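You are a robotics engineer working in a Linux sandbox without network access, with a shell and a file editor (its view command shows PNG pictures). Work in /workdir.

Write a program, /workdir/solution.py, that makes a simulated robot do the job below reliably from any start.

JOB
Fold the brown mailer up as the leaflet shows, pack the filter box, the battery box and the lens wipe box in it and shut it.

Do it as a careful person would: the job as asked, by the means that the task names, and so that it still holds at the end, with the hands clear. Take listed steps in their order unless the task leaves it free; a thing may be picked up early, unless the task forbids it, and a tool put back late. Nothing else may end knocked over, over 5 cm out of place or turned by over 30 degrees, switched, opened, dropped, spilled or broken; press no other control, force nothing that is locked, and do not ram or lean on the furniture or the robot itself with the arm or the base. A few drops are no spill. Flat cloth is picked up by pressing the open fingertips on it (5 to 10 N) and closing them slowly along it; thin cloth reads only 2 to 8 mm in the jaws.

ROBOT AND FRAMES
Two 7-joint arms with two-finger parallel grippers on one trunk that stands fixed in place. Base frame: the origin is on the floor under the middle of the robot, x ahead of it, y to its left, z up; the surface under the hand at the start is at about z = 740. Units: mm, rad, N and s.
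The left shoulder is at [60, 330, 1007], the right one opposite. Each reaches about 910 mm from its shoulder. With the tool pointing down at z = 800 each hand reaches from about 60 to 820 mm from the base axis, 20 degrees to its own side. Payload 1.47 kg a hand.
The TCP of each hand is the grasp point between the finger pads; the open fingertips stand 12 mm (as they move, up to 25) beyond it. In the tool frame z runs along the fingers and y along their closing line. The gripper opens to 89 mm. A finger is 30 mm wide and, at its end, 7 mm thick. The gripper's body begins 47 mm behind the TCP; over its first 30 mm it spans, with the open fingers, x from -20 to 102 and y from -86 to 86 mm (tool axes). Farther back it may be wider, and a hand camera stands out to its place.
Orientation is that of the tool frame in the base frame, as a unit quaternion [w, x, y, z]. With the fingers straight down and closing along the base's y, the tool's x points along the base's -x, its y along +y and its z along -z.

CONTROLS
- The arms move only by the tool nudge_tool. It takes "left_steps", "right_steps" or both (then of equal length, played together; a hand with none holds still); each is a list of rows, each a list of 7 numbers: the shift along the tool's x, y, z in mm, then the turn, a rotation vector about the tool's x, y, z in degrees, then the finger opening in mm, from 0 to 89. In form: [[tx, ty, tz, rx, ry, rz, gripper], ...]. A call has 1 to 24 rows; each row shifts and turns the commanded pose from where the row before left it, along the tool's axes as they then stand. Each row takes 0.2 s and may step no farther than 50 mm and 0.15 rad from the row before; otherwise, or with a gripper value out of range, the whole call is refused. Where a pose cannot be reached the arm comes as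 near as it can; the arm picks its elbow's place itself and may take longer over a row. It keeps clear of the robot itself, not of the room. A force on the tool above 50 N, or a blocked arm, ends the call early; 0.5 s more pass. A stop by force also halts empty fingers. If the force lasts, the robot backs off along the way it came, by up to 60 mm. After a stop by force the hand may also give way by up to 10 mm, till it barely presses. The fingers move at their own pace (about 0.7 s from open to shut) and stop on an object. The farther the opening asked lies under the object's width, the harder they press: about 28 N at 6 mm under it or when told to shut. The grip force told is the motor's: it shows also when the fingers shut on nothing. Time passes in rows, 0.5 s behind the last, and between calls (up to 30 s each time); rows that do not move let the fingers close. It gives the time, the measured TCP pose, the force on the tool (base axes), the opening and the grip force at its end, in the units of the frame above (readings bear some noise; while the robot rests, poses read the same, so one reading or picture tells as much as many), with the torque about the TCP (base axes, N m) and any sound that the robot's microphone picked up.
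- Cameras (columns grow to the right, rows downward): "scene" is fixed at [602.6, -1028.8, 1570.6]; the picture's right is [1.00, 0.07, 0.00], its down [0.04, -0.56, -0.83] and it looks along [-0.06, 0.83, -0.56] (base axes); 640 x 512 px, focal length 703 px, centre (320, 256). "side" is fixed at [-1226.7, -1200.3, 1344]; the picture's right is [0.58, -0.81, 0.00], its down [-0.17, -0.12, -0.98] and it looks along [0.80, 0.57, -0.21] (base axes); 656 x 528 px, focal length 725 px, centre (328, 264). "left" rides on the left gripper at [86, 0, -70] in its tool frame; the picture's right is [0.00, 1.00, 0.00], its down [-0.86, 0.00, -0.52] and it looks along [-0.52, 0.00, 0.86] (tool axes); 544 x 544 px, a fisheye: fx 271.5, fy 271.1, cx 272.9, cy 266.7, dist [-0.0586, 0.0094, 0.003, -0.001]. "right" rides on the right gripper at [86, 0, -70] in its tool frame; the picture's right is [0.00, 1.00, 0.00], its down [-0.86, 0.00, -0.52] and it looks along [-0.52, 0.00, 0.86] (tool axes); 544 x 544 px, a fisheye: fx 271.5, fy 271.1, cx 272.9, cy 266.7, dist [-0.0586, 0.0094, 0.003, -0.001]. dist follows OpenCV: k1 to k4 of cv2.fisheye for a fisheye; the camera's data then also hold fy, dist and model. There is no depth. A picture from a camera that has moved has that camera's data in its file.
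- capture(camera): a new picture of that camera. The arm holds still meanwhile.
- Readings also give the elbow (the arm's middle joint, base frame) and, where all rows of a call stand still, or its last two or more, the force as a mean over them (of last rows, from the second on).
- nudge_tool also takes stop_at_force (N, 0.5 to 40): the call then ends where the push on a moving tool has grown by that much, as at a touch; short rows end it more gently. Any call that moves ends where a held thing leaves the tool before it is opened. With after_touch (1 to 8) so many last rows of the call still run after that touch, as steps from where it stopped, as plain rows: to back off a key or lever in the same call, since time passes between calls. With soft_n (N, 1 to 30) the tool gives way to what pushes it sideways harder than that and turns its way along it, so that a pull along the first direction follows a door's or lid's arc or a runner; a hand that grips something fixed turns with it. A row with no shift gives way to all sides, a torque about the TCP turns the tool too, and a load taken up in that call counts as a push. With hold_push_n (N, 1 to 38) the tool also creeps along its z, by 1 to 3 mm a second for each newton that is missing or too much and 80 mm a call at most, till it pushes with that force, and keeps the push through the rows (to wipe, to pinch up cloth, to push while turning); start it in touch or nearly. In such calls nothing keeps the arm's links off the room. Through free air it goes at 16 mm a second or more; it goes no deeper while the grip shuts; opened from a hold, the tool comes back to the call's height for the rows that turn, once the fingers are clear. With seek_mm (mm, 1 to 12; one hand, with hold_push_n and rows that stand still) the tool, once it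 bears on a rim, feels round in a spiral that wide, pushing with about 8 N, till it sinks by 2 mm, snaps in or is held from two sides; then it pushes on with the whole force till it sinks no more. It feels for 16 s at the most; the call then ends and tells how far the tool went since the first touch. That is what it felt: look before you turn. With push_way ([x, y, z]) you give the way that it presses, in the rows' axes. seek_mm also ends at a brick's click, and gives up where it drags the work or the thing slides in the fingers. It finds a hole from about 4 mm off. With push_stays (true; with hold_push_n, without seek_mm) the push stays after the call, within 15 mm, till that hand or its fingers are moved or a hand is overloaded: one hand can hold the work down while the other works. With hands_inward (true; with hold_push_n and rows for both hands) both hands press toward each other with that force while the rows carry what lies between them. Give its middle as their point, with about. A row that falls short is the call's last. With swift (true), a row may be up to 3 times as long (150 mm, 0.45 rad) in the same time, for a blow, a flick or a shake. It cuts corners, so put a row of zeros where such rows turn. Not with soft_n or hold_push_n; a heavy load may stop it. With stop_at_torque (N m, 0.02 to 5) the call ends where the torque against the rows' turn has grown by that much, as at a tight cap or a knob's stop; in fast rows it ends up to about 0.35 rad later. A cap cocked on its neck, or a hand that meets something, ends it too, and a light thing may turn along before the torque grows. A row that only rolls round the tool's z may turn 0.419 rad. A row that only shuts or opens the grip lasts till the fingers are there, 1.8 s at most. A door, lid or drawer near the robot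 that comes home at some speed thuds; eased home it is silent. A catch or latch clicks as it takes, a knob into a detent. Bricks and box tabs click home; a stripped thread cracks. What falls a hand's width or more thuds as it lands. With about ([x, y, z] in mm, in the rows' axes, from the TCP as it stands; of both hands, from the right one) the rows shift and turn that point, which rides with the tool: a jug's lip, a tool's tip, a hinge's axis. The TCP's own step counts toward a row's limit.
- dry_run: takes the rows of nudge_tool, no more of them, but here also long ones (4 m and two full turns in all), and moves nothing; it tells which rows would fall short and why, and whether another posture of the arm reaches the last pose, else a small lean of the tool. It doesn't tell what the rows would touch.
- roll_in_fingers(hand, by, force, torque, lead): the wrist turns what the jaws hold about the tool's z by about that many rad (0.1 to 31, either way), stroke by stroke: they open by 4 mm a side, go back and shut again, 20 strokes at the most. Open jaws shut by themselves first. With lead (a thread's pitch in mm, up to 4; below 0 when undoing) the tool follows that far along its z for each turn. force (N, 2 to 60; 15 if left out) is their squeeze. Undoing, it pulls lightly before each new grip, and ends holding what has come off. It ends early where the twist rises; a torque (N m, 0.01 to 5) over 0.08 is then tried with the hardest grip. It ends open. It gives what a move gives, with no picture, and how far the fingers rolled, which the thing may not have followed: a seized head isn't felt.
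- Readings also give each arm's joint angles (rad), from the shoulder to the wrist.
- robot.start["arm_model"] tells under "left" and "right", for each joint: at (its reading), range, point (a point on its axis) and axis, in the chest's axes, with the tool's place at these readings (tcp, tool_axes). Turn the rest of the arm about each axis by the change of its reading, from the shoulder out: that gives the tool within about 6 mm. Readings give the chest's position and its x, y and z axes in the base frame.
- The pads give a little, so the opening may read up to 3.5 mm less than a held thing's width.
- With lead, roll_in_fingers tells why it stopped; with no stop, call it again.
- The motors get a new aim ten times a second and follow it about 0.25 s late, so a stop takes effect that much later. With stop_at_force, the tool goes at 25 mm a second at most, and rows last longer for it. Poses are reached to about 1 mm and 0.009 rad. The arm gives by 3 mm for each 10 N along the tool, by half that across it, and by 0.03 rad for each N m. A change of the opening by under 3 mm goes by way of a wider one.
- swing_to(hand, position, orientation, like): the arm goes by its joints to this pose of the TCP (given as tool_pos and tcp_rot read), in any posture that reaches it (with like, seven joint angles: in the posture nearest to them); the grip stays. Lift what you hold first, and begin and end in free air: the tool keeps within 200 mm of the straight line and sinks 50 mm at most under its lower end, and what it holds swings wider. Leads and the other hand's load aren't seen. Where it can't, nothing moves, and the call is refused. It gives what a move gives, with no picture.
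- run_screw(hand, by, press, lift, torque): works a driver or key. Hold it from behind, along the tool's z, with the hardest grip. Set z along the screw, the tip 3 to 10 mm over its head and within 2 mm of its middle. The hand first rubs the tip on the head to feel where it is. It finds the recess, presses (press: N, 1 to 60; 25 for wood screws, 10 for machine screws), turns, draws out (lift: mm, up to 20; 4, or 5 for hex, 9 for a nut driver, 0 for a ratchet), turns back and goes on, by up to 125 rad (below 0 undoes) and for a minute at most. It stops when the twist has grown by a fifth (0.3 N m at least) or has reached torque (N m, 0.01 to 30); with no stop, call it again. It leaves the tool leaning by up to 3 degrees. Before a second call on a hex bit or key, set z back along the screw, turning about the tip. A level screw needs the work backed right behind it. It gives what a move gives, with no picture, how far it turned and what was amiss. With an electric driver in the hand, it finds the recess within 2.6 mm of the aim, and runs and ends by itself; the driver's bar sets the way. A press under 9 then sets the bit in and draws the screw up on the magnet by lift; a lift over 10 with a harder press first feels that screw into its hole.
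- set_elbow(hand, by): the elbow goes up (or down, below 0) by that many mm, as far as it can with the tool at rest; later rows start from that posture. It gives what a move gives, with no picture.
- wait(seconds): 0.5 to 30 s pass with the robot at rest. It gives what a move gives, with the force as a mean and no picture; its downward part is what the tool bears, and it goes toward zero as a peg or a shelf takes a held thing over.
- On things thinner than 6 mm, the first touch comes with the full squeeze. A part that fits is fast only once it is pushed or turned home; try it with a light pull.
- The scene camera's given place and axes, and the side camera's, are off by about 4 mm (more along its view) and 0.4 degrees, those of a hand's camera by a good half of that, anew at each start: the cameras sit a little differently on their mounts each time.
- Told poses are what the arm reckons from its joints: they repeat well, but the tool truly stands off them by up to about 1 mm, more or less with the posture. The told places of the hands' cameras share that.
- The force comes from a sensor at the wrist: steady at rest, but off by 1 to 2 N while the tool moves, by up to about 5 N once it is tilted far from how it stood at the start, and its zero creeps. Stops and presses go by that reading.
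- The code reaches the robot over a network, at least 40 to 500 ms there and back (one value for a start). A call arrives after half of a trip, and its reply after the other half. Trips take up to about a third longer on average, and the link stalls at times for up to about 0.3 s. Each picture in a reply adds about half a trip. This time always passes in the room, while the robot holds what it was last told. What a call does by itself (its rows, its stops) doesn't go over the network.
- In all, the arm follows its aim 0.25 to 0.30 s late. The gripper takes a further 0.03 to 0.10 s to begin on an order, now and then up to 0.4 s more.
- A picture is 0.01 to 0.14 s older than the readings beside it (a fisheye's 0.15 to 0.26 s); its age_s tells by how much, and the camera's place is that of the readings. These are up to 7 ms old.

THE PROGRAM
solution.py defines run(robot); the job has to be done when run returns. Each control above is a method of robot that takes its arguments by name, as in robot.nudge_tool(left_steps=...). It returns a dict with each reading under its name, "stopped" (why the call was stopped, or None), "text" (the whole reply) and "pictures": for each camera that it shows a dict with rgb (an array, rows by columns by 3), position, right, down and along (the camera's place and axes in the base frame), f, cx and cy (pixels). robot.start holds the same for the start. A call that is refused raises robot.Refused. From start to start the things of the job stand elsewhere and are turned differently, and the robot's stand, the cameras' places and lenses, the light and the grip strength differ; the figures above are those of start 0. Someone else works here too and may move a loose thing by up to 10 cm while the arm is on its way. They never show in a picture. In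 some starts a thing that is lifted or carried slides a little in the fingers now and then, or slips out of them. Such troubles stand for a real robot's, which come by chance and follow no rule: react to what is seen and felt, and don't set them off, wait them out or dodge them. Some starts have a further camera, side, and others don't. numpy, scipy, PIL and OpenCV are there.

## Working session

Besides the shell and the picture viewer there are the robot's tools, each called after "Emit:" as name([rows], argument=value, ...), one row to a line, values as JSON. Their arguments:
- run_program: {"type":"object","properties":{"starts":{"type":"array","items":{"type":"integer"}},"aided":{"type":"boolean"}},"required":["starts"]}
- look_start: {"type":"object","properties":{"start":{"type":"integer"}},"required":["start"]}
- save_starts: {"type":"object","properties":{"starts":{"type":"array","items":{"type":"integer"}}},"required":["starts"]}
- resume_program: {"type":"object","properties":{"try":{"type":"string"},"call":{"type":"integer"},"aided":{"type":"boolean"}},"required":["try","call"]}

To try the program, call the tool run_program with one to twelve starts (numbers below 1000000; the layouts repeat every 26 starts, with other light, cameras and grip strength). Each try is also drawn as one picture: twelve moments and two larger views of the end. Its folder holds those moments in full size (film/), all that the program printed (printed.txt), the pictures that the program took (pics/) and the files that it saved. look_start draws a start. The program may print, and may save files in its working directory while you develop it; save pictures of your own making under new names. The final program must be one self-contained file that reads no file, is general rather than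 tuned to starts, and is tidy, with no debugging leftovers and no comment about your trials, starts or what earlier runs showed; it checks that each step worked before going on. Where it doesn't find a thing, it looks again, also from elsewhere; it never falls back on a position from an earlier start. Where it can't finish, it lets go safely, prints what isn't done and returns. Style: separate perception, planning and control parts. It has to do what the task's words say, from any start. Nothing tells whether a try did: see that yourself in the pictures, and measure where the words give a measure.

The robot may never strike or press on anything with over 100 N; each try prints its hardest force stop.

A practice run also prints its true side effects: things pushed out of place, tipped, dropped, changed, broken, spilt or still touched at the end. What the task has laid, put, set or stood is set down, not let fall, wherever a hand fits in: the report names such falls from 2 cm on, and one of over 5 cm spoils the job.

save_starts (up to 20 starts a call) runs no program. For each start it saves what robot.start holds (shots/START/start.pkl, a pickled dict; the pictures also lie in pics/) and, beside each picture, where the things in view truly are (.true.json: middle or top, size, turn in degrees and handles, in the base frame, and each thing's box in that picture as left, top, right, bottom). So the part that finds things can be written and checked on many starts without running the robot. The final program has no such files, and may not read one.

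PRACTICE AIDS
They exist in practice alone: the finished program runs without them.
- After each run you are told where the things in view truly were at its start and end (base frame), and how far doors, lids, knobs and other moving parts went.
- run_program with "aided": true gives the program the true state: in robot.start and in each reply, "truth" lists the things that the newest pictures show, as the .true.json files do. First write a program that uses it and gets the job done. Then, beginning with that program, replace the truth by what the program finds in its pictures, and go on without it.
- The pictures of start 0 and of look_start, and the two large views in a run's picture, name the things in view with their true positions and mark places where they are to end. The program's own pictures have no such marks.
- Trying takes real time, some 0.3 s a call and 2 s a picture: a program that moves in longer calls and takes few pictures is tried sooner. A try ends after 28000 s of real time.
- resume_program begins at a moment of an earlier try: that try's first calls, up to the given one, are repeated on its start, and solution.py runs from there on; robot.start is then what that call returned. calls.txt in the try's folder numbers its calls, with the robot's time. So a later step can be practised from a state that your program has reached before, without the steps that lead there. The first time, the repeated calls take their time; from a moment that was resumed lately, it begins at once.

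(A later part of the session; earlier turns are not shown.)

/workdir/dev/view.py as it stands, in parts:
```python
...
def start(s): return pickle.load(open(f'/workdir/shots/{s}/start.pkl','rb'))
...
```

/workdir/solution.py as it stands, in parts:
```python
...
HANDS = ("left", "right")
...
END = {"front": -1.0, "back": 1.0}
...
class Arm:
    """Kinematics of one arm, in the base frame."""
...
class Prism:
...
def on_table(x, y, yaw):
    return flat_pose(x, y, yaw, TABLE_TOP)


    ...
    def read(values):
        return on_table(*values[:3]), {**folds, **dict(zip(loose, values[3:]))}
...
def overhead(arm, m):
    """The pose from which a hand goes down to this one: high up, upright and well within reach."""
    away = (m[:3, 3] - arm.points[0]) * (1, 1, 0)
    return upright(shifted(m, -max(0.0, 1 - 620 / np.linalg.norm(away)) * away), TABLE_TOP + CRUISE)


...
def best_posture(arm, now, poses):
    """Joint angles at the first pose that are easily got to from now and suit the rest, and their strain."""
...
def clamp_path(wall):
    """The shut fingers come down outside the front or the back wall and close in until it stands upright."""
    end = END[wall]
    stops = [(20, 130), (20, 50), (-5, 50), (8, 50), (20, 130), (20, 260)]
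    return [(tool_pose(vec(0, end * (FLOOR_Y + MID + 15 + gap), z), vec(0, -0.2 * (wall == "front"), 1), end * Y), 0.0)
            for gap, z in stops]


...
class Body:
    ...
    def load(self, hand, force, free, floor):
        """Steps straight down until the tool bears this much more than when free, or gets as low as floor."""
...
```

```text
truly, at the start (base frame, mm): brown mailer middle [494.0, 91.0, 741.0], turned -98.0 degrees; filter box middle [418.0, 334.0, 748.0], turned -179.0 degrees; brown mailer inside top [498.0, 91.0, 743.0], turned -98.0 degrees; battery box middle [653.0, -288.0, 751.0], turned 57.0 degrees; lens wipe box middle [495.0, -235.0, 749.0], turned -75.0 degrees; brown mailer right inner wall middle [467.0, -106.0, 741.0], turned to 0.0 degrees (shut 90.0, open 0.0); brown mailer right wall top middle [472.0, -72.0, 741.0], turned to 0.0 degrees (shut 90.0, open 0.0); brown mailer right outer wall middle [476.0, -37.0, 741.0], turned to 0.0 degrees (shut 90.0, open 0.0); brown mailer left front ear middle [420.0, 225.0, 741.0], turned to -0.0 degrees (shut 90.0, open 0.0); brown mailer front wall middle [402.0, 104.0, 741.0], turned to 0.0 degrees (shut 90.0, open 0.0); brown mailer right front ear middle [387.0, -18.0, 741.0], turned to -0.0 degrees (shut 90.0, open 0.0); brown mailer left outer wall middle [512.0, 220.0, 741.0], turned to 0.0 degrees (shut 90.0, open 0.0); brown mailer left wall top middle [516.0, 255.0, 741.0], turned to 0.0 degrees (shut 90.0, open 0.0); brown mailer right back ear middle [568.0, -42.0, 741.0], turned to 0.0 degrees (shut 90.0, open 0.0); brown mailer left inner wall middle [521.0, 289.0, 741.0], turned to 0.0 degrees (shut 90.0, open 0.0); brown mailer left back ear middle [601.0, 200.0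, 741.0], turned to 0.0 degrees (shut 90.0, open 0.0)
truly, at the end (base frame, mm): brown mailer middle [498.0, -29.0, 741.0], turned -84.0 degrees; filter box middle [482.0, -31.0, 751.0], turned 6.0 degrees; battery box middle [505.0, 32.0, 754.0], turned 96.0 degrees; lens wipe box middle [523.0, -86.0, 752.0], turned 100.0 degrees; brown mailer left wall top middle [489.0, 65.0, 805.0], turned to 89.5 degrees (shut 90.0, open 0.0); brown mailer right wall top middle [508.0, -124.0, 805.0], turned to 86.8 degrees (shut 90.0, open 0.0); brown mailer left front ear middle [455.0, 62.0, 772.0], turned to 89.5 degrees (shut 90.0, open 0.0); brown mailer left lid wing middle [490.0, 58.0, 780.0], turned to 87.9 degrees (shut 90.0, open 0.0); brown mailer right front ear middle [474.0, -127.0, 772.0], turned to 89.5 degrees (shut 90.0, open 0.0); brown mailer lid middle [499.0, -29.0, 803.0], turned to 90.6 degrees (shut 90.0, open 0.0); brown mailer left outer wall middle [489.0, 69.0, 773.0], turned to 89.6 degrees (shut 90.0, open 0.0); brown mailer right lid wing middle [508.0, -117.0, 780.0], turned to 88.4 degrees (shut 90.0, open 0.0); brown mailer left inner wall middle [489.0, 62.0, 774.0], turned to 90.9 degrees (shut 90.0, open 0.0); brown mailer right inner wall middle [508.0, -121.0, 774.0], turned to 93.1 degrees (shut 90.0, open 0.0); brown mailer right outer wall middle [508.0, -127.0, 773.0], turned to 89.6 degrees (shut 90.0, open 0.0); brown mailer tuck flap middle [440.0, -35.0, 774.0], turned to 89.0 degrees (shut 90.0, open 0.0)
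truly, parts that move: brown mailer right inner wall turns from 90 (shut) to 0 (open) degrees: 0 at the start, -0.1 to 139.7 on the way, 93.1 at the end; brown mailer right wall top turns from 90 (shut) to 0 (open) degrees: 0 at the start, -2.6 to 89.8 on the way, 86.8 at the end; brown mailer right outer wall turns from 90 (shut) to 0 (open) degrees: 0 at the start, -1.2 to 90.5 on the way, 89.6 at the end; brown mailer left front ear turns from 90 (shut) to 0 (open) degrees: -0 at the start, -1.7 to 148.9 on the way, 89.5 at the end; brown mailer front wall turns from 90 (shut) to 0 (open) degrees: 0 at the start, 0 to 135.6 on the way, 89.4 at the end; brown mailer right front ear turns from 90 (shut) to 0 (open) degrees: -0 at the start, -0.3 to 148.9 on the way, 89.5 at the end; brown mailer left outer wall turns from 90 (shut) to 0 (open) degrees: 0 at the start, 0 to 90.5 on the way, 89.6 at the end; brown mailer left wall top turns from 90 (shut) to 0 (open) degrees: 0 at the start, -2.7 to 91.5 on the way, 89.5 at the end
The mailer is folded, packed and shut.

start 106: the program ran to its end; ended at 1251 s after 459 calls; force stops 0; side effects: none; picture: runs/075_start106/film.png
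truly, at the start (base frame, mm): brown mailer middle [610.0, -15.0, 741.0], turned 24.0 degrees; filter box middle [514.0, 443.0, 748.0], turned 95.0 degrees; brown mailer inside top [608.0, -12.0, 743.0], turned 24.0 degrees; battery box middle [435.0, -276.0, 751.0], turned -68.0 degrees; lens wipe box middle [650.0, -242.0, 749.0], turned -13.0 degrees; brown mailer left front ear middle [535.0, -148.0, 741.0], turned to -0.0 degrees (shut 90.0, open 0.0); brown mailer left inner wall middle [427.0, -95.0, 741.0], turned to 0.0 degrees (shut 90.0, open 0.0); brown mailer left wall top middle [459.0, -81.0, 741.0], turned to 0.0 degrees (shut 90.0, open 0.0); brown mailer left outer wall middle [491.0, -67.0, 741.0], turned to 0.0 degrees (shut 90.0, open 0.0); brown mailer left lid wing middle [434.0, 110.0, 741.0], turned to 0.0 degrees (shut 90.0, open 0.0); brown mailer tuck flap middle [501.0, 234.0, 741.0], turned to -0.0 degrees (shut 90.0, open 0.0); brown mailer lid middle [536.0, 154.0, 741.0], turned to -0.0 degrees (shut 90.0, open 0.0); brown mailer front wall middle [647.0, -100.0, 741.0], turned to 0.0 degrees (shut 90.0, open 0.0); brown mailer left back ear middle [461.0, 20.0, 741.0], turned to 0.0 degrees (shut 90.0, open 0.0); brown mailer back wall middle [573.0, 70.0, 741.0], turned to -0.0 degrees (shut 90.0, open 0.0); brown mailer right lid wing middle [637.0, 199.0, 741.0], turned to 0.0 degrees (shut 90.0, open 0.0)
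truly, at the end (base frame, mm): brown mailer middle [501.0, -27.0, 741.0], turned -82.0 degrees; battery box middle [507.0, 34.0, 754.0], turned 98.0 degrees; lens wipe box middle [523.0, -79.0, 752.0], turned 103.0 degrees; brown mailer left wall top middle [488.0, 67.0, 805.0], turned to 88.1 degrees (shut 90.0, open 0.0); brown mailer right wall top middle [515.0, -121.0, 805.0], turned to 88.3 degrees (shut 90.0, open 0.0); brown mailer left front ear middle [453.0, 62.0, 773.0], turned to 89.5 degrees (shut 90.0, open 0.0); brown mailer left lid wing middle [489.0, 60.0, 780.0], turned to 87.9 degrees (shut 90.0, open 0.0); brown mailer right front ear middle [480.0, -126.0, 773.0], turned to 89.5 degrees (shut 90.0, open 0.0); brown mailer left outer wall middle [487.0, 70.0, 773.0], turned to 89.6 degrees (shut 90.0, open 0.0); brown mailer left inner wall middle [488.0, 64.0, 774.0], turned to 92.3 degrees (shut 90.0, open 0.0); brown mailer lid middle [502.0, -27.0, 804.0], turned to 90.2 degrees (shut 90.0, open 0.0); brown mailer right lid wing middle [514.0, -114.0, 780.0], turned to 87.9 degrees (shut 90.0, open 0.0); brown mailer right inner wall middle [514.0, -118.0, 774.0], turned to 92.1 degrees (shut 90.0, open 0.0); brown mailer right outer wall middle [515.0, -125.0, 773.0], turned to 89.6 degrees (shut 90.0, open 0.0); brown mailer tuck flap middle [443.0, -36.0, 775.0], turned to 89.4 degrees (shut 90.0, open 0.0); brown mailer front wall middle [439.0, -36.0, 773.0], turned to 88.3 degrees (shut 90.0, open 0.0)
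truly, parts that move: brown mailer left front ear turns from 90 (shut) to 0 (open) degrees: -0 at the start, -1.9 to 146.4 on the way, 89.5 at the end; brown mailer left inner wall turns from 90 (shut) to 0 (open) degrees: 0 at the start, -0.1 to 139.9 on the way, 92.3 at the end; brown mailer left wall top turns from 90 (shut) to 0 (open) degrees: 0 at the start, -2.5 to 90.2 on the way, 88.1 at the end; brown mailer left outer wall turns from 90 (shut) to 0 (open) degrees: 0 at the start, 0 to 90.5 on the way, 89.6 at the end; brown mailer left lid wing turns from 90 (shut) to 0 (open) degrees: 0 at the start, -0.4 to 88.8 on the way, 87.9 at the end; brown mailer tuck flap turns from 90 (shut) to 0 (open) degrees: -0 at the start, -0 to 108.9 on the way, 89.4 at the end; brown mailer lid turns from 90 (shut) to 0 (open) degrees: -0 at the start, -0.1 to 90.2 on the way, 90.2 at the end; brown mailer front wall turns from 90 (shut) to 0 (open) degrees: 0 at the start, 0 to 135.9 on the way, 88.3 at the end
The mailer is folded, packed and shut.

start 107: the program ran to its end; ended at 1099 s after 440 calls; force stops 0; side effects: none; picture: runs/075_start107/film.png
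truly, at the start (base frame, mm): brown mailer middle [553.0, -239.0, 741.0], turned -105.0 degrees; filter box middle [466.0, 208.0, 748.0], turned -120.0 degrees; brown mailer inside top [557.0, -240.0, 743.0], turned -105.0 degrees; battery box middle [433.0, -475.0, 751.0], turned -110.0 degrees; lens wipe box middle [619.0, -503.0, 749.0], turned 74.0 degrees; brown mailer right inner wall middle [502.0, -431.0, 741.0], turned to 0.0 degrees (shut 90.0, open 0.0); brown mailer right wall top middle [511.0, -398.0, 741.0], turned to 0.0 degrees (shut 90.0, open 0.0); brown mailer right outer wall middle [520.0, -365.0, 741.0], turned to 0.0 degrees (shut 90.0, open 0.0); brown mailer right front ear middle [433.0, -333.0, 741.0], turned to -0.0 degrees (shut 90.0, open 0.0); brown mailer right back ear middle [610.0, -381.0, 741.0], turned to 0.0 degrees (shut 90.0, open 0.0); brown mailer left front ear middle [496.0, -97.0, 741.0], turned to -0.0 degrees (shut 90.0, open 0.0); brown mailer front wall middle [464.0, -215.0, 741.0], turned to 0.0 degrees (shut 90.0, open 0.0); brown mailer right lid wing middle [704.0, -394.0, 741.0], turned to 0.0 degrees (shut 90.0, open 0.0); brown mailer left wall top middle [596.0, -80.0, 741.0], turned to 0.0 degrees (shut 90.0, open 0.0); brown mailer left outer wall middle [587.0, -113.0, 741.0], turned to 0.0 degrees (shut 90.0, open 0.0); brown mailer back wall middle [643.0, -263.0, 741.0], turned to -0.0 degrees (shut 90.0, open 0.0)
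truly, at the end (base frame, mm): brown mailer middle [465.0, -112.0, 741.0], turned -87.0 degrees; filter box middle [449.0, -108.0, 751.0], turned -87.0 degrees; brown mailer inside top [469.0, -112.0, 743.0], turned -87.0 degrees; battery box middle [477.0, -52.0, 754.0], turned -87.0 degrees; lens wipe box middle [485.0, -162.0, 752.0], turned -85.0 degrees; brown mailer left wall top middle [460.0, -17.0, 805.0], turned to 88.9 degrees (shut 90.0, open 0.0); brown mailer right wall top middle [471.0, -207.0, 805.0], turned to 88.4 degrees (shut 90.0, open 0.0); brown mailer left front ear middle [424.0, -19.0, 773.0], turned to 89.5 degrees (shut 90.0, open 0.0); brown mailer right front ear middle [436.0, -209.0, 773.0], turned to 89.5 degrees (shut 90.0, open 0.0); brown mailer left lid wing middle [460.0, -24.0, 780.0], turned to 87.9 degrees (shut 90.0, open 0.0); brown mailer right lid wing middle [470.0, -200.0, 780.0], turned to 87.9 degrees (shut 90.0, open 0.0); brown mailer lid middle [466.0, -112.0, 804.0], turned to 89.8 degrees (shut 90.0, open 0.0); brown mailer left outer wall middle [459.0, -14.0, 773.0], turned to 89.6 degrees (shut 90.0, open 0.0); brown mailer left inner wall middle [460.0, -20.0, 774.0], turned to 91.5 degrees (shut 90.0, open 0.0); brown mailer right outer wall middle [471.0, -210.0, 773.0], turned to 89.6 degrees (shut 90.0, open 0.0); brown mailer right inner wall middle [471.0, -204.0, 774.0], turned to 92.0 degrees (shut 90.0, open 0.0)
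truly, parts that move: brown mailer right inner wall turns from 90 (shut) to 0 (open) degrees: 0 at the start, 0 to 140.4 on the way, 92 at the end; brown mailer right wall top turns from 90 (shut) to 0 (open) degrees: 0 at the start, -2.8 to 92 on the way, 88.4 at the end; brown mailer right outer wall turns from 90 (shut) to 0 (open) degrees: 0 at the start, 0 to 90.5 on the way, 89.6 at the end; brown mailer right front ear turns from 90 (shut) to 0 (open) degrees: -0 at the start, -1.4 to 148.8 on the way, 89.5 at the end; brown mailer right back ear turns from 90 (shut) to 0 (open) degrees: 0 at the start, -0.3 to 143.2 on the way, 89.6 at the end; brown mailer left front ear turns from 90 (shut) to 0 (open) degrees: -0 at the start, -2.7 to 145.7 on the way, 89.5 at the end; brown mailer front wall turns from 90 (shut) to 0 (open) degrees: 0 at the start, 0 to 136.6 on the way, 87.3 at the end; brown mailer right lid wing turns from 90 (shut) to 0 (open) degrees: 0 at the start, -0.4 to 88.8 on the way, 87.9 at the end
The mailer is folded, packed and shut.

start 108: the program ran to its end; ended at 1119 s after 448 calls; force stops 0; side effects: none; picture: runs/075_start108/film.png
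truly, at the start (base frame, mm): brown mailer middle [572.0, -77.0, 741.0], turned -63.0 degrees; filter box middle [568.0, 190.0, 748.0], turned 15.0 degrees; brown mailer inside top [576.0, -75.0, 743.0], turned -63.0 degrees; battery box middle [593.0, -398.0, 751.0], turned 110.0 degrees; lens wipe box middle [739.0, -357.0, 749.0], turned -53.0 degrees; brown mailer left inner wall middle [481.0, 100.0, 741.0], turned to 0.0 degrees (shut 90.0, open 0.0); brown mailer left wall top middle [497.0, 70.0, 741.0], turned to 0.0 degrees (shut 90.0, open 0.0); brown mailer left outer wall middle [513.0, 38.0, 741.0], turned to 0.0 degrees (shut 90.0, open 0.0); brown mailer left front ear middle [435.0, -10.0, 741.0], turned to -0.0 degrees (shut 90.0, open 0.0); brown mailer left back ear middle [598.0, 73.0, 741.0], turned to 0.0 degrees (shut 90.0, open 0.0); brown mailer right front ear middle [546.0, -228.0, 741.0], turned to -0.0 degrees (shut 90.0, open 0.0); brown mailer right inner wall middle [663.0, -255.0, 741.0], turned to 0.0 degrees (shut 90.0, open 0.0); brown mailer right wall top middle [647.0, -224.0, 741.0], turned to 0.0 degrees (shut 90.0, open 0.0); brown mailer right outer wall middle [631.0, -193.0, 741.0], turned to 0.0 degrees (shut 90.0, open 0.0); brown mailer front wall middle [489.0, -119.0, 741.0], turned to 0.0 degrees (shut 90.0, open 0.0); brown mailer left lid wing middle [687.0, 105.0, 741.0], turned to 0.0 degrees (shut 90.0, open 0.0)
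truly, at the end (base frame, mm): brown mailer middle [559.0, -8.0, 741.0], turned -85.0 degrees; brown mailer inside top [563.0, -7.0, 743.0], turned -85.0 degrees; battery box middle [570.0, 51.0, 754.0], turned -85.0 degrees; lens wipe box middle [579.0, -59.0, 752.0], turned -83.0 degrees; brown mailer left wall top middle [551.0, 87.0, 805.0], turned to 85.9 degrees (shut 90.0, open 0.0); brown mailer right wall top middle [568.0, -103.0, 805.0], turned to 87.6 degrees (shut 90.0, open 0.0); brown mailer left front ear middle [516.0, 84.0, 772.0], turned to 89.5 degrees (shut 90.0, open 0.0); brown mailer right front ear middle [533.0, -106.0, 772.0], turned to 89.5 degrees (shut 90.0, open 0.0); brown mailer left lid wing middle [558.0, 80.0, 781.0], turned to 88.3 degrees (shut 90.0, open 0.0); brown mailer left outer wall middle [551.0, 90.0, 773.0], turned to 89.6 degrees (shut 90.0, open 0.0); brown mailer left inner wall middle [551.0, 84.0, 774.0], turned to 94.1 degrees (shut 90.0, open 0.0); brown mailer right lid wing middle [573.0, -94.0, 781.0], turned to 88.7 degrees (shut 90.0, open 0.0); brown mailer lid middle [567.0, -7.0, 805.0], turned to 94.9 degrees (shut 90.0, open 0.0); brown mailer right inner wall middle [567.0, -99.0, 774.0], turned to 91.9 degrees (shut 90.0, open 0.0); brown mailer right outer wall middle [568.0, -106.0, 773.0], turned to 89.5 degrees (shut 90.0, open 0.0); brown mailer tuck flap middle [504.0, -13.0, 777.0], turned to 83.9 degrees (shut 90.0, open 0.0)
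truly, parts that move: brown mailer left inner wall turns from 90 (shut) to 0 (open) degrees: 0 at the start, 0 to 139.9 on the way, 94.1 at the end; brown mailer left wall top turns from 90 (shut) to 0 (open) degrees: 0 at the start, -2.6 to 87.6 on the way, 85.9 at the end; brown mailer left outer wall turns from 90 (shut) to 0 (open) degrees: 0 at the start, -0.1 to 90.5 on the way, 89.6 at the end; brown mailer left front ear turns from 90 (shut) to 0 (open) degrees: -0 at the start, -1.7 to 146.8 on the way, 89.5 at the end; brown mailer left back ear turns from 90 (shut) to 0 (open) degrees: 0 at the start, -1.2 to 144.3 on the way, 89.5 at the end; brown mailer right front ear turns from 90 (shut) to 0 (open) degrees: -0 at the start, -0.5 to 145.7 on the way, 89.5 at the end; brown mailer right inner wall turns from 90 (shut) to 0 (open) degrees: 0 at the start, 0 to 140.3 on the way, 91.9 at the end; brown mailer right wall top turns from 90 (shut) to 0 (open) degrees: 0 at the start, -2.6 to 90.3 on the way, 87.6 at the end
Trying again: the right arm does not reach its work.
The mailer is folded, packed and shut.

start 109: the program ran to its end; ended at 1207 s after 459 calls; force stops 0; side effects: none; picture: runs/075_start109/film.png
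truly, at the start (base frame, mm): brown mailer middle [556.0, -6.0, 741.0], turned -104.0 degrees; filter box middle [519.0, 314.0, 748.0], turned -149.0 degrees; brown mailer inside top [560.0, -7.0, 743.0], turned -104.0 degrees; battery box middle [475.0, -297.0, 751.0], turned 112.0 degrees; lens wipe box middle [711.0, -261.0, 749.0], turned 115.0 degrees; brown mailer right front ear middle [437.0, -102.0, 741.0], turned to -0.0 degrees (shut 90.0, open 0.0); brown mailer right inner wall middle [507.0, -199.0, 741.0], turned to 0.0 degrees (shut 90.0, open 0.0); brown mailer right wall top middle [515.0, -166.0, 741.0], turned to 0.0 degrees (shut 90.0, open 0.0); brown mailer right outer wall middle [524.0, -132.0, 741.0], turned to 0.0 degrees (shut 90.0, open 0.0); brown mailer left front ear middle [498.0, 135.0, 741.0], turned to -0.0 degrees (shut 90.0, open 0.0); brown mailer front wall middle [466.0, 17.0, 741.0], turned to 0.0 degrees (shut 90.0, open 0.0); brown mailer right back ear middle [615.0, -148.0, 741.0], turned to 0.0 degrees (shut 90.0, open 0.0); brown mailer left outer wall middle [588.0, 119.0, 741.0], turned to 0.0 degrees (shut 90.0, open 0.0); brown mailer left wall top middle [597.0, 153.0, 741.0], turned to 0.0 degrees (shut 90.0, open 0.0); brown mailer back wall middle [647.0, -30.0, 741.0], turned to -0.0 degrees (shut 90.0, open 0.0); brown mailer left inner wall middle [606.0, 186.0, 741.0], turned to 0.0 degrees (shut 90.0, open 0.0)
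truly, at the end (base frame, mm): brown mailer middle [504.0, -49.0, 741.0], turned -85.0 degrees; filter box middle [490.0, -46.0, 751.0], turned -175.0 degrees; brown mailer inside top [508.0, -49.0, 743.0], turned -85.0 degrees; battery box middle [515.0, 11.0, 754.0], turned 95.0 degrees; lens wipe box middle [524.0, -100.0, 752.0], turned 95.0 degrees; brown mailer left wall top middle [496.0, 46.0, 805.0], turned to 88.2 degrees (shut 90.0, open 0.0); brown mailer right wall top middle [512.0, -144.0, 805.0], turned to 89.4 degrees (shut 90.0, open 0.0); brown mailer left front ear middle [462.0, 43.0, 772.0], turned to 89.5 degrees (shut 90.0, open 0.0); brown mailer left lid wing middle [497.0, 38.0, 780.0], turned to 87.9 degrees (shut 90.0, open 0.0); brown mailer right lid wing middle [512.0, -137.0, 780.0], turned to 87.9 degrees (shut 90.0, open 0.0); brown mailer lid middle [505.0, -49.0, 804.0], turned to 90.2 degrees (shut 90.0, open 0.0); brown mailer left outer wall middle [496.0, 49.0, 773.0], turned to 89.6 degrees (shut 90.0, open 0.0); brown mailer left inner wall middle [496.0, 43.0, 774.0], turned to 92.2 degrees (shut 90.0, open 0.0); brown mailer right outer wall middle [512.0, -147.0, 773.0], turned to 89.6 degrees (shut 90.0, open 0.0); brown mailer right inner wall middle [512.0, -141.0, 774.0], turned to 91.0 degrees (shut 90.0, open 0.0); brown mailer tuck flap middle [446.0, -54.0, 775.0], turned to 89.4 degrees (shut 90.0, open 0.0)
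truly, parts that move: brown mailer right front ear turns from 90 (shut) to 0 (open) degrees: -0 at the start, -0.4 to 147.5 on the way, 89.5 at the end; brown mailer right inner wall turns from 90 (shut) to 0 (open) degrees: 0 at the start, 0 to 140.1 on the way, 91 at the end; brown mailer right wall top turns from 90 (shut) to 0 (open) degrees: 0 at the start, -2.6 to 92.8 on the way, 89.4 at the end; brown mailer right outer wall turns from 90 (shut) to 0 (open) degrees: 0 at the start, -0.1 to 90.5 on the way, 89.6 at the end; brown mailer left front ear turns from 90 (shut) to 0 (open) degrees: -0 at the start, -1.7 to 144.6 on the way, 89.5 at the end; brown mailer front wall turns from 90 (shut) to 0 (open) degrees: 0 at the start, 0 to 135.7 on the way, 89.9 at the end; brown mailer right back ear turns from 90 (shut) to 0 (open) degrees: 0 at the start, -0.4 to 144.9 on the way, 89.6 at the end; brown mailer left outer wall turns from 90 (shut) to 0 (open) degrees: 0 at the start, -0.1 to 90.5 on the way, 89.6 at the end
Trying again: a move was stopped: stopped in row 11 (right hand): the held thing left the tool; the commanded pose is now the measured one.
The mailer is folded, packed and shut.

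start 110: the program ran to its end; ended at 1125 s after 471 calls; force stops 0; side effects: none; picture: runs/075_start110/film.png
truly, at the start (base frame, mm): brown mailer middle [496.0, -37.0, 741.0], turned -71.0 degrees; filter box middle [527.0, 239.0, 748.0], turned 44.0 degrees; brown mailer inside top [499.0, -36.0, 743.0], turned -71.0 degrees; battery box middle [448.0, -329.0, 751.0], turned -108.0 degrees; lens wipe box middle [712.0, -243.0, 749.0], turned 3.0 degrees; brown mailer right front ear middle [449.0, -183.0, 741.0], turned to -0.0 degrees (shut 90.0, open 0.0); brown mailer right wall top middle [549.0, -193.0, 741.0], turned to 0.0 degrees (shut 90.0, open 0.0); brown mailer right outer wall middle [538.0, -160.0, 741.0], turned to 0.0 degrees (shut 90.0, open 0.0); brown mailer right inner wall middle [561.0, -225.0, 741.0], turned to 0.0 degrees (shut 90.0, open 0.0); brown mailer front wall middle [408.0, -67.0, 741.0], turned to 0.0 degrees (shut 90.0, open 0.0); brown mailer left wall top middle [442.0, 119.0, 741.0], turned to 0.0 degrees (shut 90.0, open 0.0); brown mailer left outer wall middle [453.0, 86.0, 741.0], turned to 0.0 degrees (shut 90.0, open 0.0); brown mailer left inner wall middle [430.0, 151.0, 741.0], turned to 0.0 degrees (shut 90.0, open 0.0); brown mailer right back ear middle [622.0, -123.0, 741.0], turned to 0.0 degrees (shut 90.0, open 0.0); brown mailer left back ear middle [542.0, 109.0, 741.0], turned to 0.0 degrees (shut 90.0, open 0.0); brown mailer left front ear middle [369.0, 49.0, 741.0], turned to -0.0 degrees (shut 90.0, open 0.0)
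truly, at the end (base frame, mm): brown mailer middle [497.0, -34.0, 741.0], turned -84.0 degrees; filter box middle [483.0, -31.0, 751.0], turned 5.0 degrees; brown mailer inside top [501.0, -33.0, 743.0], turned -84.0 degrees; battery box middle [505.0, 25.0, 754.0], turned 96.0 degrees; lens wipe box middle [518.0, -85.0, 752.0], turned 98.0 degrees; brown mailer left wall top middle [486.0, 61.0, 804.0], turned to 91.4 degrees (shut 90.0, open 0.0); brown mailer right wall top middle [507.0, -128.0, 805.0], turned to 86.2 degrees (shut 90.0, open 0.0); brown mailer left front ear middle [452.0, 57.0, 772.0], turned to 89.5 degrees (shut 90.0, open 0.0); brown mailer left lid wing middle [489.0, 54.0, 780.0], turned to 87.9 degrees (shut 90.0, open 0.0); brown mailer right front ear middle [473.0, -132.0, 772.0], turned to 89.5 degrees (shut 90.0, open 0.0); brown mailer left outer wall middle [486.0, 64.0, 773.0], turned to 89.6 degrees (shut 90.0, open 0.0); brown mailer lid middle [499.0, -33.0, 804.0], turned to 91.8 degrees (shut 90.0, open 0.0); brown mailer left inner wall middle [487.0, 58.0, 773.0], turned to 89.0 degrees (shut 90.0, open 0.0); brown mailer right lid wing middle [508.0, -121.0, 780.0], turned to 88.0 degrees (shut 90.0, open 0.0); brown mailer right inner wall middle [506.0, -125.0, 774.0], turned to 94.1 degrees (shut 90.0, open 0.0); brown mailer right outer wall middle [507.0, -132.0, 773.0], turned to 89.6 degrees (shut 90.0, open 0.0)
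truly, parts that move: brown mailer right front ear turns from 90 (shut) to 0 (open) degrees: -0 at the start, -0.2 to 145.8 on the way, 89.5 at the end; brown mailer right wall top turns from 90 (shut) to 0 (open) degrees: 0 at the start, -2.1 to 89.9 on the way, 86.2 at the end; brown mailer right outer wall turns from 90 (shut) to 0 (open) degrees: 0 at the start, -0.4 to 90.5 on the way, 89.6 at the end; brown mailer right inner wall turns from 90 (shut) to 0 (open) degrees: 0 at the start, 0 to 140 on the way, 94.1 at the end; brown mailer front wall turns from 90 (shut) to 0 (open) degrees: 0 at the start, 0 to 135.6 on the way, 89.5 at the end; brown mailer left wall top turns from 90 (shut) to 0 (open) degrees: 0 at the start, -2.6 to 93.4 on the way, 91.4 at the end; brown mailer left outer wall turns from 90 (shut) to 0 (open) degrees: 0 at the start, -0.1 to 90.5 on the way, 89.6 at the end; brown mailer left inner wall turns from 90 (shut) to 0 (open) degrees: 0 at the start, 0 to 140.2 on the way, 89 at the end
Trying again: the lens wipe box has moved.
The mailer is folded, packed and shut.

start 111: the program ran to its end; ended at 1294 s after 470 calls; force stops 0; side effects: none; picture: runs/075_start111/film.png
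truly, at the start (base frame, mm): brown mailer middle [530.0, -183.0, 741.0], turned -65.0 degrees; filter box middle [507.0, 243.0, 748.0], turned -2.0 degrees; brown mailer inside top [534.0, -182.0, 743.0], turned -65.0 degrees; battery box middle [799.0, -301.0, 751.0], turned 64.0 degrees; lens wipe box middle [734.0, -392.0, 749.0], turned -17.0 degrees; brown mailer right front ear middle [499.0, -333.0, 741.0], turned to -0.0 degrees (shut 90.0, open 0.0); brown mailer front wall middle [446.0, -222.0, 741.0], turned to 0.0 degrees (shut 90.0, open 0.0); brown mailer right outer wall middle [585.0, -301.0, 741.0], turned to 0.0 degrees (shut 90.0, open 0.0); brown mailer right wall top middle [600.0, -333.0, 741.0], turned to 0.0 degrees (shut 90.0, open 0.0); brown mailer right inner wall middle [614.0, -364.0, 741.0], turned to 0.0 degrees (shut 90.0, open 0.0); brown mailer left inner wall middle [447.0, -3.0, 741.0], turned to 0.0 degrees (shut 90.0, open 0.0); brown mailer left wall top middle [461.0, -34.0, 741.0], turned to 0.0 degrees (shut 90.0, open 0.0); brown mailer left outer wall middle [476.0, -65.0, 741.0], turned to 0.0 degrees (shut 90.0, open 0.0); brown mailer left front ear middle [396.0, -111.0, 741.0], turned to -0.0 degrees (shut 90.0, open 0.0); brown mailer right back ear middle [665.0, -256.0, 741.0], turned to 0.0 degrees (shut 90.0, open 0.0); brown mailer back wall middle [615.0, -144.0, 741.0], turned to -0.0 degrees (shut 90.0, open 0.0)
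truly, at the end (base frame, mm): brown mailer middle [509.0, -37.0, 741.0], turned -85.0 degrees; filter box middle [489.0, -36.0, 751.0], turned 4.0 degrees; brown mailer inside top [513.0, -37.0, 743.0], turned -85.0 degrees; battery box middle [519.0, 22.0, 754.0], turned 95.0 degrees; lens wipe box middle [526.0, -90.0, 752.0], turned 96.0 degrees; brown mailer left wall top middle [502.0, 58.0, 805.0], turned to 86.8 degrees (shut 90.0, open 0.0); brown mailer right wall top middle [517.0, -132.0, 805.0], turned to 86.7 degrees (shut 90.0, open 0.0); brown mailer left front ear middle [468.0, 55.0, 771.0], turned to 89.6 degrees (shut 90.0, open 0.0); brown mailer left lid wing middle [503.0, 50.0, 781.0], turned to 87.9 degrees (shut 90.0, open 0.0); brown mailer right front ear middle [483.0, -135.0, 771.0], turned to 89.6 degrees (shut 90.0, open 0.0); brown mailer right lid wing middle [517.0, -125.0, 781.0], turned to 87.9 degrees (shut 90.0, open 0.0); brown mailer lid middle [511.0, -37.0, 804.0], turned to 90.3 degrees (shut 90.0, open 0.0); brown mailer left outer wall middle [502.0, 61.0, 773.0], turned to 89.6 degrees (shut 90.0, open 0.0); brown mailer left inner wall middle [502.0, 54.0, 774.0], turned to 93.6 degrees (shut 90.0, open 0.0); brown mailer right inner wall middle [517.0, -129.0, 774.0], turned to 93.7 degrees (shut 90.0, open 0.0); brown mailer right outer wall middle [517.0, -136.0, 773.0], turned to 89.6 degrees (shut 90.0, open 0.0)
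truly, parts that move: brown mailer right front ear turns from 90 (shut) to 0 (open) degrees: -0 at the start, -0.7 to 145 on the way, 89.6 at the end; brown mailer front wall turns from 90 (shut) to 0 (open) degrees: 0 at the start, -0.1 to 136.2 on the way, 90.5 at the end; brown mailer right outer wall turns from 90 (shut) to 0 (open) degrees: 0 at the start, 0 to 90.5 on the way, 89.6 at the end; brown mailer right wall top turns from 90 (shut) to 0 (open) degrees: 0 at the start, -2.5 to 90.6 on the way, 86.7 at the end; brown mailer right inner wall turns from 90 (shut) to 0 (open) degrees: 0 at the start, 0 to 140.1 on the way, 93.7 at the end; brown mailer left inner wall turns from 90 (shut) to 0 (open) degrees: 0 at the start, 0 to 140.3 on the way, 93.6 at the end; brown mailer left wall top turns from 90 (shut) to 0 (open) degrees: 0 at the start, -2.6 to 89.6 on the way, 86.8 at the end; brown mailer left outer wall turns from 90 (shut) to 0 (open) degrees: 0 at the start, 0 to 90.5 on the way, 89.6 at the end
Trying again: a move was stopped: stopped in row 9 (right hand): the held thing left the tool; the commanded pose is now the measured one.
Trying again: the filter box is not where it was.
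The mailer is folded, packed and shut.
```

View /workdir/runs/075_start108/film.png

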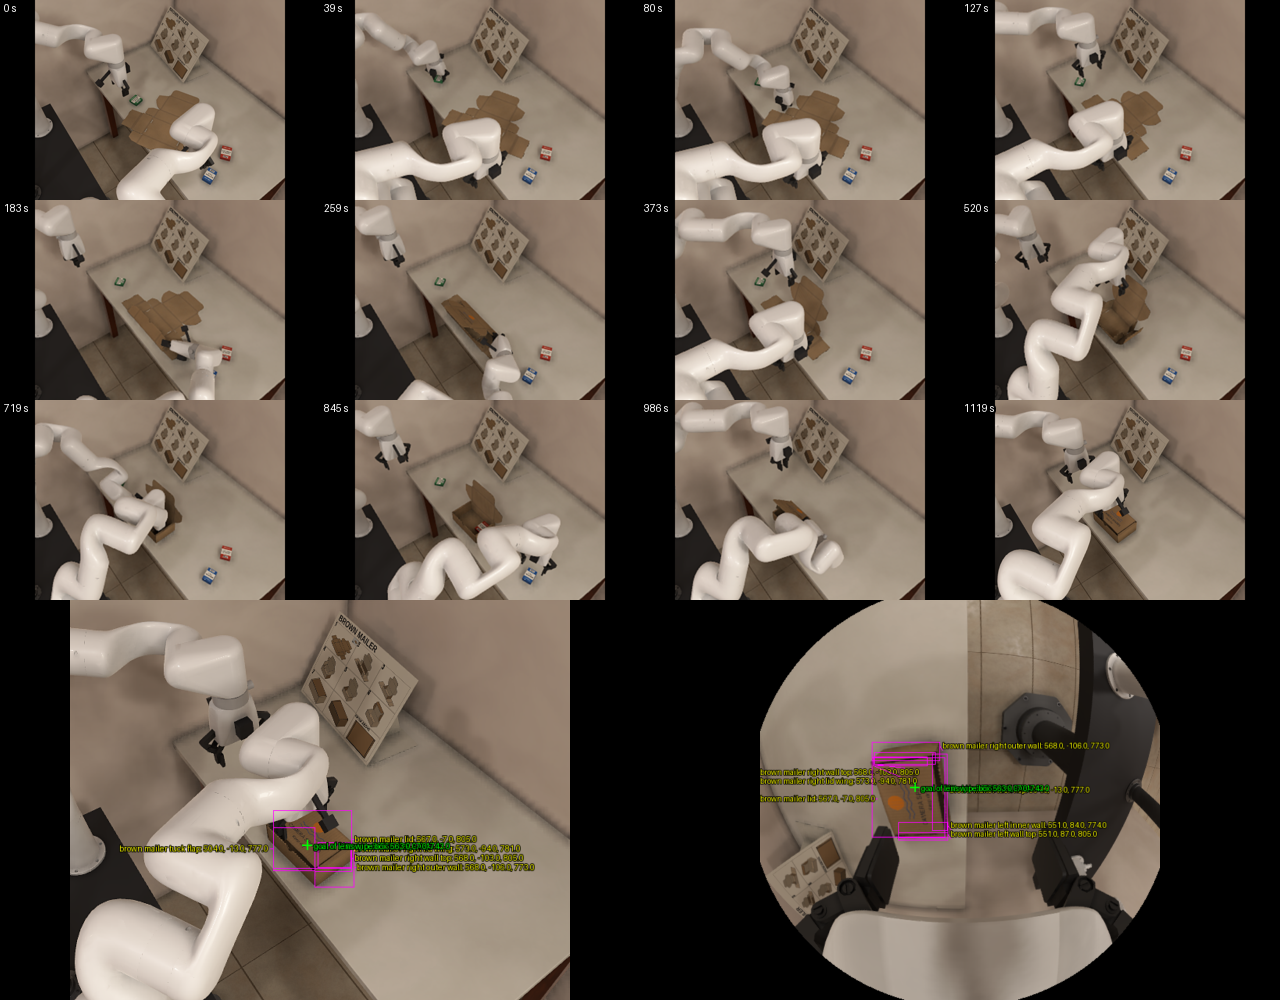

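```bash
cd /workdir; cp solution.py /tmp/sol_075.py; rm -rf /tmp/src_075; cp -r src /tmp/src_075; ls runs/075_start100 runs/075_start100/film; head -5 runs/075_start100/calls.txt | cut -c1-250; grep -n -i "left the" runs/075_start*/calls.txt | cut -c1-250
```

```text
runs/075_start100:
calls.txt
film
film.png
pics
printed.txt
solution.py

runs/075_start100/film:
00_0s.png
01_42s.png
02_84s.png
03_128s.png
04_191s.png
05_272s.png
06_421s.png
07_583s.png
08_759s.png
09_901s.png
10_1061s.png
11_1192s.png
1 2.4 s swing_to
2 4.8 s swing_to
3 4.9 s capture
4 5.0 s capture
5 10.0 s swing_to
```

```bash
cd /workdir && ls shots | head -30 | tr '\n' ' '; cat > /tmp/sq.py <<'EOF'
import pickle,sys
exec(open('/workdir/solution.py').read())
np.set_printoptions(suppress=True,precision=1,linewidth=200)
st=pickle.load(open('/workdir/shots/4/start.pkl','rb'))
arms={h:Arm(st,h) for h in HANDS}
for x,y in ((559,-8),(575,0),(575,-100),(530,0),(465,-115),(465,0)):
    fr=on_table(x,y,-85); out=[]
    for h in HANDS:
        for wall in END:
            tools=[fr@m for m,_ in clamp_path(wall)]
            a=arms[h]; now=np.array(st[h+'_joint angles'])
            out.append('%s-%s %.1f/%.1f'%(h,wall,best_posture(a,now,[overhead(a,tools[0])]+tools)[1],best_posture(a,now,[overhead(a,tools[0])]+tools[:-1])[1]))
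    print(x,y,*out)
EOF
python3 /tmp/sq.py; grep -h -B3 -A3 "clamped" runs/07[0-4]*/log.txt runs/069*/log.txt | cut -c1-220 | head -60
```

```text
0 1 10 11 12 13 14 15 16 17 18 19 2 20 21 22 23 24 25 3 4 5 6 7 8 9 559 -8 left-front 0.2/0.2 left-back 14.8/1.6 right-front 0.1/0.1 right-back 18.1/1.6
575 0 left-front 0.1/0.1 left-back 28.7/2.1 right-front 0.1/0.1 right-back 33.2/2.7
575 -100 left-front 0.9/0.9 left-back 70.9/35.8 right-front 0.6/0.5 right-back 2.6/1.6
530 0 left-front 0.2/0.2 left-back 2.2/1.7 right-front 0.2/0.2 right-back 3.0/1.6
465 -115 left-front 0.2/0.2 left-back 3.8/1.6 right-front 0.5/0.5 right-back 0.1/0.1
465 0 left-front 0.4/0.3 left-back 0.6/0.6 right-front 0.3/0.3 right-back 0.9/0.9
      seen [501.3 -32.6 -88. ] f=88 Rfe=90 b=86 Rbe=90 lid=87 Lfe=90 Lbe=90 Rout=88 Rtop=90 Rin=90 Lout=88 Ltop=91 Lin=90 tuck=90 Lw=86 Rw=86
1142.8 #424 enter left 0.3 | b=87
1151.5 #426 enter right 1.5 |
1161.6 #429 clamped [-1.3 -7.6  2.3] [0.8 6.9 0.5] | b=90 bat=519,24,754_y91 f=91 fil=487,-32,752_y91 len=521,-87,752_y92 lid=90 tuck=89 ~=502,-34,742_y-89
1177.2 #436 look | Ltop=87 bat=519,26,754_y91 fil=487,-31,751_y91 len=521,-85,752_y92 ~=502,-33,741_y-89
      seen [503.  -32.8 -88.4] f=89 Rfe=90 b=89 Rbe=90 lid=83 Lfe=90 Lbe=90 Rout=88 Rtop=89 Rin=90 Lout=88 Ltop=91 Lin=90 tuck=91 Lw=86 Rw=86
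--
      seen [ 492.7 -113.8  -86.7] f=88 Rfe=90 b=87 Rbe=90 lid=86 Lfe=90 Lbe=89 Rout=89 Rtop=91 Rin=90 Lout=89 Ltop=89 Lin=90 tuck=90 Lw=86 Rw=86
1092.2 #446 enter left 0.2 | b=87
1100.3 #448 enter right 0.1 |
1109.3 #451 clamped [-1.  -5.4  1.8] [0.7 5.4 0.1] | b=90 bat=502,-56,755_y-87_t1 f=91 fil=474,-113,752_y3_t1 len=506,-167,753_y-86_t1 lid=90 tuck=89 ~=493,-115,742_y-86_t1
1123.5 #458 look | Ltop=88 Rin=92 bat=502,-56,754_y-87 fil=473,-113,751_y3 len=506,-167,752_y-86 ~=492,-115,741_y-87
      seen [ 491.9 -114.6  -86.7] f=90 Rfe=90 b=89 Rbe=90 lid=84 Lfe=90 Lbe=89 Rout=88 Rtop=91 Rin=90 Lout=88 Ltop=89 Lin=90 tuck=90 Lw=86 Rw=86
--
      seen [487.7 -29.4 -87.3] f=89 Rfe=90 b=85 Rbe=90 lid=88 Lfe=90 Lbe=90 Rout=89 Rtop=92 Rin=90 Lout=89 Ltop=90 Lin=90 tuck=90 Lw=86 Rw=87
1098.2 #446 enter left 0.3 | b=85
1106.2 #448 enter right 1.0 |
1115.7 #451 clamped [-0.8 -7.7  1.7] [-0.7  7.4 -0.1] | Rtop=86 Rw=88 b=90 bat=506,30,754_y92 f=90 fil=469,-24,752_y-88 len=504,-82,752_y-87 lid=90 tuck=90 ~=487,-30,742_y-88
1130.2 #458 look | Ltop=87 Rin=94 bat=506,32,754_y92 fil=469,-23,751_y-88 len=505,-80,752_y-87 ~=488,-29,741_y-88
      seen [487.8 -28.7 -87.8] f=90 Rfe=90 b=90 Rbe=90 lid=85 Lfe=90 Lbe=90 Rout=89 Rtop=92 Rin=90 Lout=89 Ltop=90 Lin=90 tuck=90 Lw=86 Rw=87
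--
      seen [503.7 -26.1 -83.2] f=88 Rfe=90 b=86 Rbe=90 lid=87 Lfe=90 Lbe=90 Rout=89 Rtop=90 Rin=90 Lout=89 Ltop=91 Lin=90 tuck=90 Lw=86 Rw=87
1188.2 #461 enter left 0.3 | b=86
1196.5 #463 enter right 1.7 | Rin=91
1207.1 #466 clamped [-0.7 -7.   2.2] [-0.2  7.5 -0.5] | Ltop=87 b=90 bat=517,32,755_y-83_t1 f=90 fil=492,-25,752_y97_t1 len=530,-82,753_y102_t1 lid=90 tuck=90 ~=505,-28,742_y-83_t1
1222.3 #473 look | Rtop=89 bat=517,33,754_y-84 fil=493,-24,751_y97 len=530,-81,752_y102 ~=506,-27,741_y-83
      seen [505.3 -26.1 -83.2] f=90 Rfe=90 b=90 Rbe=90 lid=83 Lfe=90 Lbe=90 Rout=89 Rtop=91 Rin=90 Lout=89 Ltop=91 Lin=90 tuck=92 Lw=86 Rw=87
--
      seen [495.6 -30.7 -85.7] f=89 Rfe=90 b=87 Rbe=90 lid=85 Lfe=90 Lbe=90 Rout=88 Rtop=90 Rin=90 Lout=88 Ltop=90 Lin=90 tuck=90 Lw=86 Rw=87
1136.3 #445 enter left 0.3 | b=88
1144.5 #447 enter right 1.4 |
1153.8 #450 clamped [ 0.1 -1.4  0.1] [0.3 1.4 0.3] | b=90 bat=507,29,754_y94 f=90 fil=477,-30,751_y4 len=515,-83,752_y96 lid=91 tuck=89 ~=495,-31,741_y-86
1167.6 #457 look |
      seen [496.2 -31.5 -85.6] f=89 Rfe=90 b=89 Rbe=90 lid=83 Lfe=90 Lbe=90 Rout=88 Rtop=90 Rin=90 Lout=88 Ltop=90 Lin=90 tuck=92 Lw=86 Rw=87
--
      seen [511.1 -31.9 -86.8] f=89 Rfe=90 b=83 Rbe=90 lid=89 Lfe=90 Lbe=90 Rout=89 Rtop=90 Rin=90 Lout=88 Ltop=90 Lin=90 tuck=90 Lw=86 Rw=86
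1148.6 #436 enter left 0.2 | b=84
1156.9 #438 enter right 1.7 |
1166.3 #441 clamped [-0.3 -8.5  0.9] [-0.1  6.9 -0.5] | Ltop=87 Lw=89 b=90 bat=521,26,754_y-87 f=91 fil=479,-31,752_y92 len=522,-86,752_y94 lid=84 tuck=96 ~=510,-33,742_y-87
   >> left hand out of reach, approached as far as the arm can: row 6 (row 6: the arm would meet the other arm; short by 28.0 mm and 0.035 rad)
1183.4 #449 look | Lin=93 Rtop=87 bat=521,27,754_y-87 fil=479,-30,751_y93 len=522,-85,752_y94 ~=511,-32,741_y-87
      seen [510.2 -32.1 -87.1] f=89 Rfe=90 b=89 Rbe=90 lid=85 Lfe=90 Lbe=90 Rout=88 Rtop=90 Rin=90 Lout=88 Ltop=90 Lin=90 tuck=90 Lw=86 Rw=86
--
      seen [488.8 -28.6 -81.9] f=84 Rfe=88 b=84 Rbe=89 lid=89 Lfe=88 Lbe=88 Rout=88 Rtop=87 Rin=90 Lout=89 Ltop=90 Lin=90 tuck=90 Lw=87 Rw=87
1409.5 #528 enter left 0.3 | b=84
1417.7 #530 enter right 1.3 |
1426.9 #533 clamped [-1.5 -6.6  2.7] [ 1.5  6.6 -0.7] | Rtop=83 b=90 bat=496,30,755_y-82_t1 f=91 fil=457,-31,752_y98_t1 len=510,-82,753_y102_t1 lid=84 tuck=96 ~=490,-31,742_y-82_t1
   >> left hand out of reach, approached as far as the arm can: row 4 (row 4: the arm would meet the other arm; short by 9.0 mm and 0.0 rad)
1444.5 #541 look | Lin=92 bat=496,31,754_y-82 fil=457,-31,751_y98 len=510,-81,752_y102 ~=490,-30,741_y-82
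      seen [490.  -28.5 -81.5] f=89 Rfe=88 b=90 Rbe=89 lid=87 Lfe=88 Lbe=88 Rout=89 Rtop=87 Rin=90 Lout=89 Ltop=90 Lin=90 tuck=89 Lw=87 Rw=87
--
      seen [497.4 -26.6 -85.9] f=89 Rfe=90 b=84 Rbe=90 lid=89 Lfe=90 Lbe=90 Rout=88 Rtop=88 Rin=90 Lout=89 Ltop=91 Lin=90 tuck=90 Lw=86 Rw=86
1178.4 #455 enter left 0.3 | b=85
1186.9 #457 enter right 1.6 |
1195.7 #460 clamped [ 0.  -8.3  2.3] [ 0.7  6.7 -1.7] | b=90 bat=510,33,754_y93 fil=469,-24,752_y4 len=517,-78,752_y-86 lid=90 tuck=90 ~=498,-27,742_y-86
   >> left hand out of reach, approached as far as the arm can: row 6 (row 6: the arm would meet the other arm; short by 28.0 mm and 0.035 rad)
1214.3 #468 look | Lin=93 Rin=94 Rtop=86 bat=510,34,754_y93 fil=469,-24,751_y4 len=518,-77,752_y-86 ~=498,-27,741_y-86
      seen [498.  -26.6 -86.3] f=90 Rfe=90 b=89 Rbe=90 lid=85 Lfe=90 Lbe=90 Rout=88 Rtop=88 Rin=90 Lout=88 Ltop=91 Lin=90 tuck=90 Lw=86 Rw=86
--
      seen [473.7 -98.2 -88.4] f=89 Rfe=90 b=85 Rbe=90 lid=87 Lfe=90 Lbe=90 Rout=88 Rtop=89 Rin=90 Lout=88 Ltop=91 Lin=90 tuck=90 Lw=87 Rw=86
```

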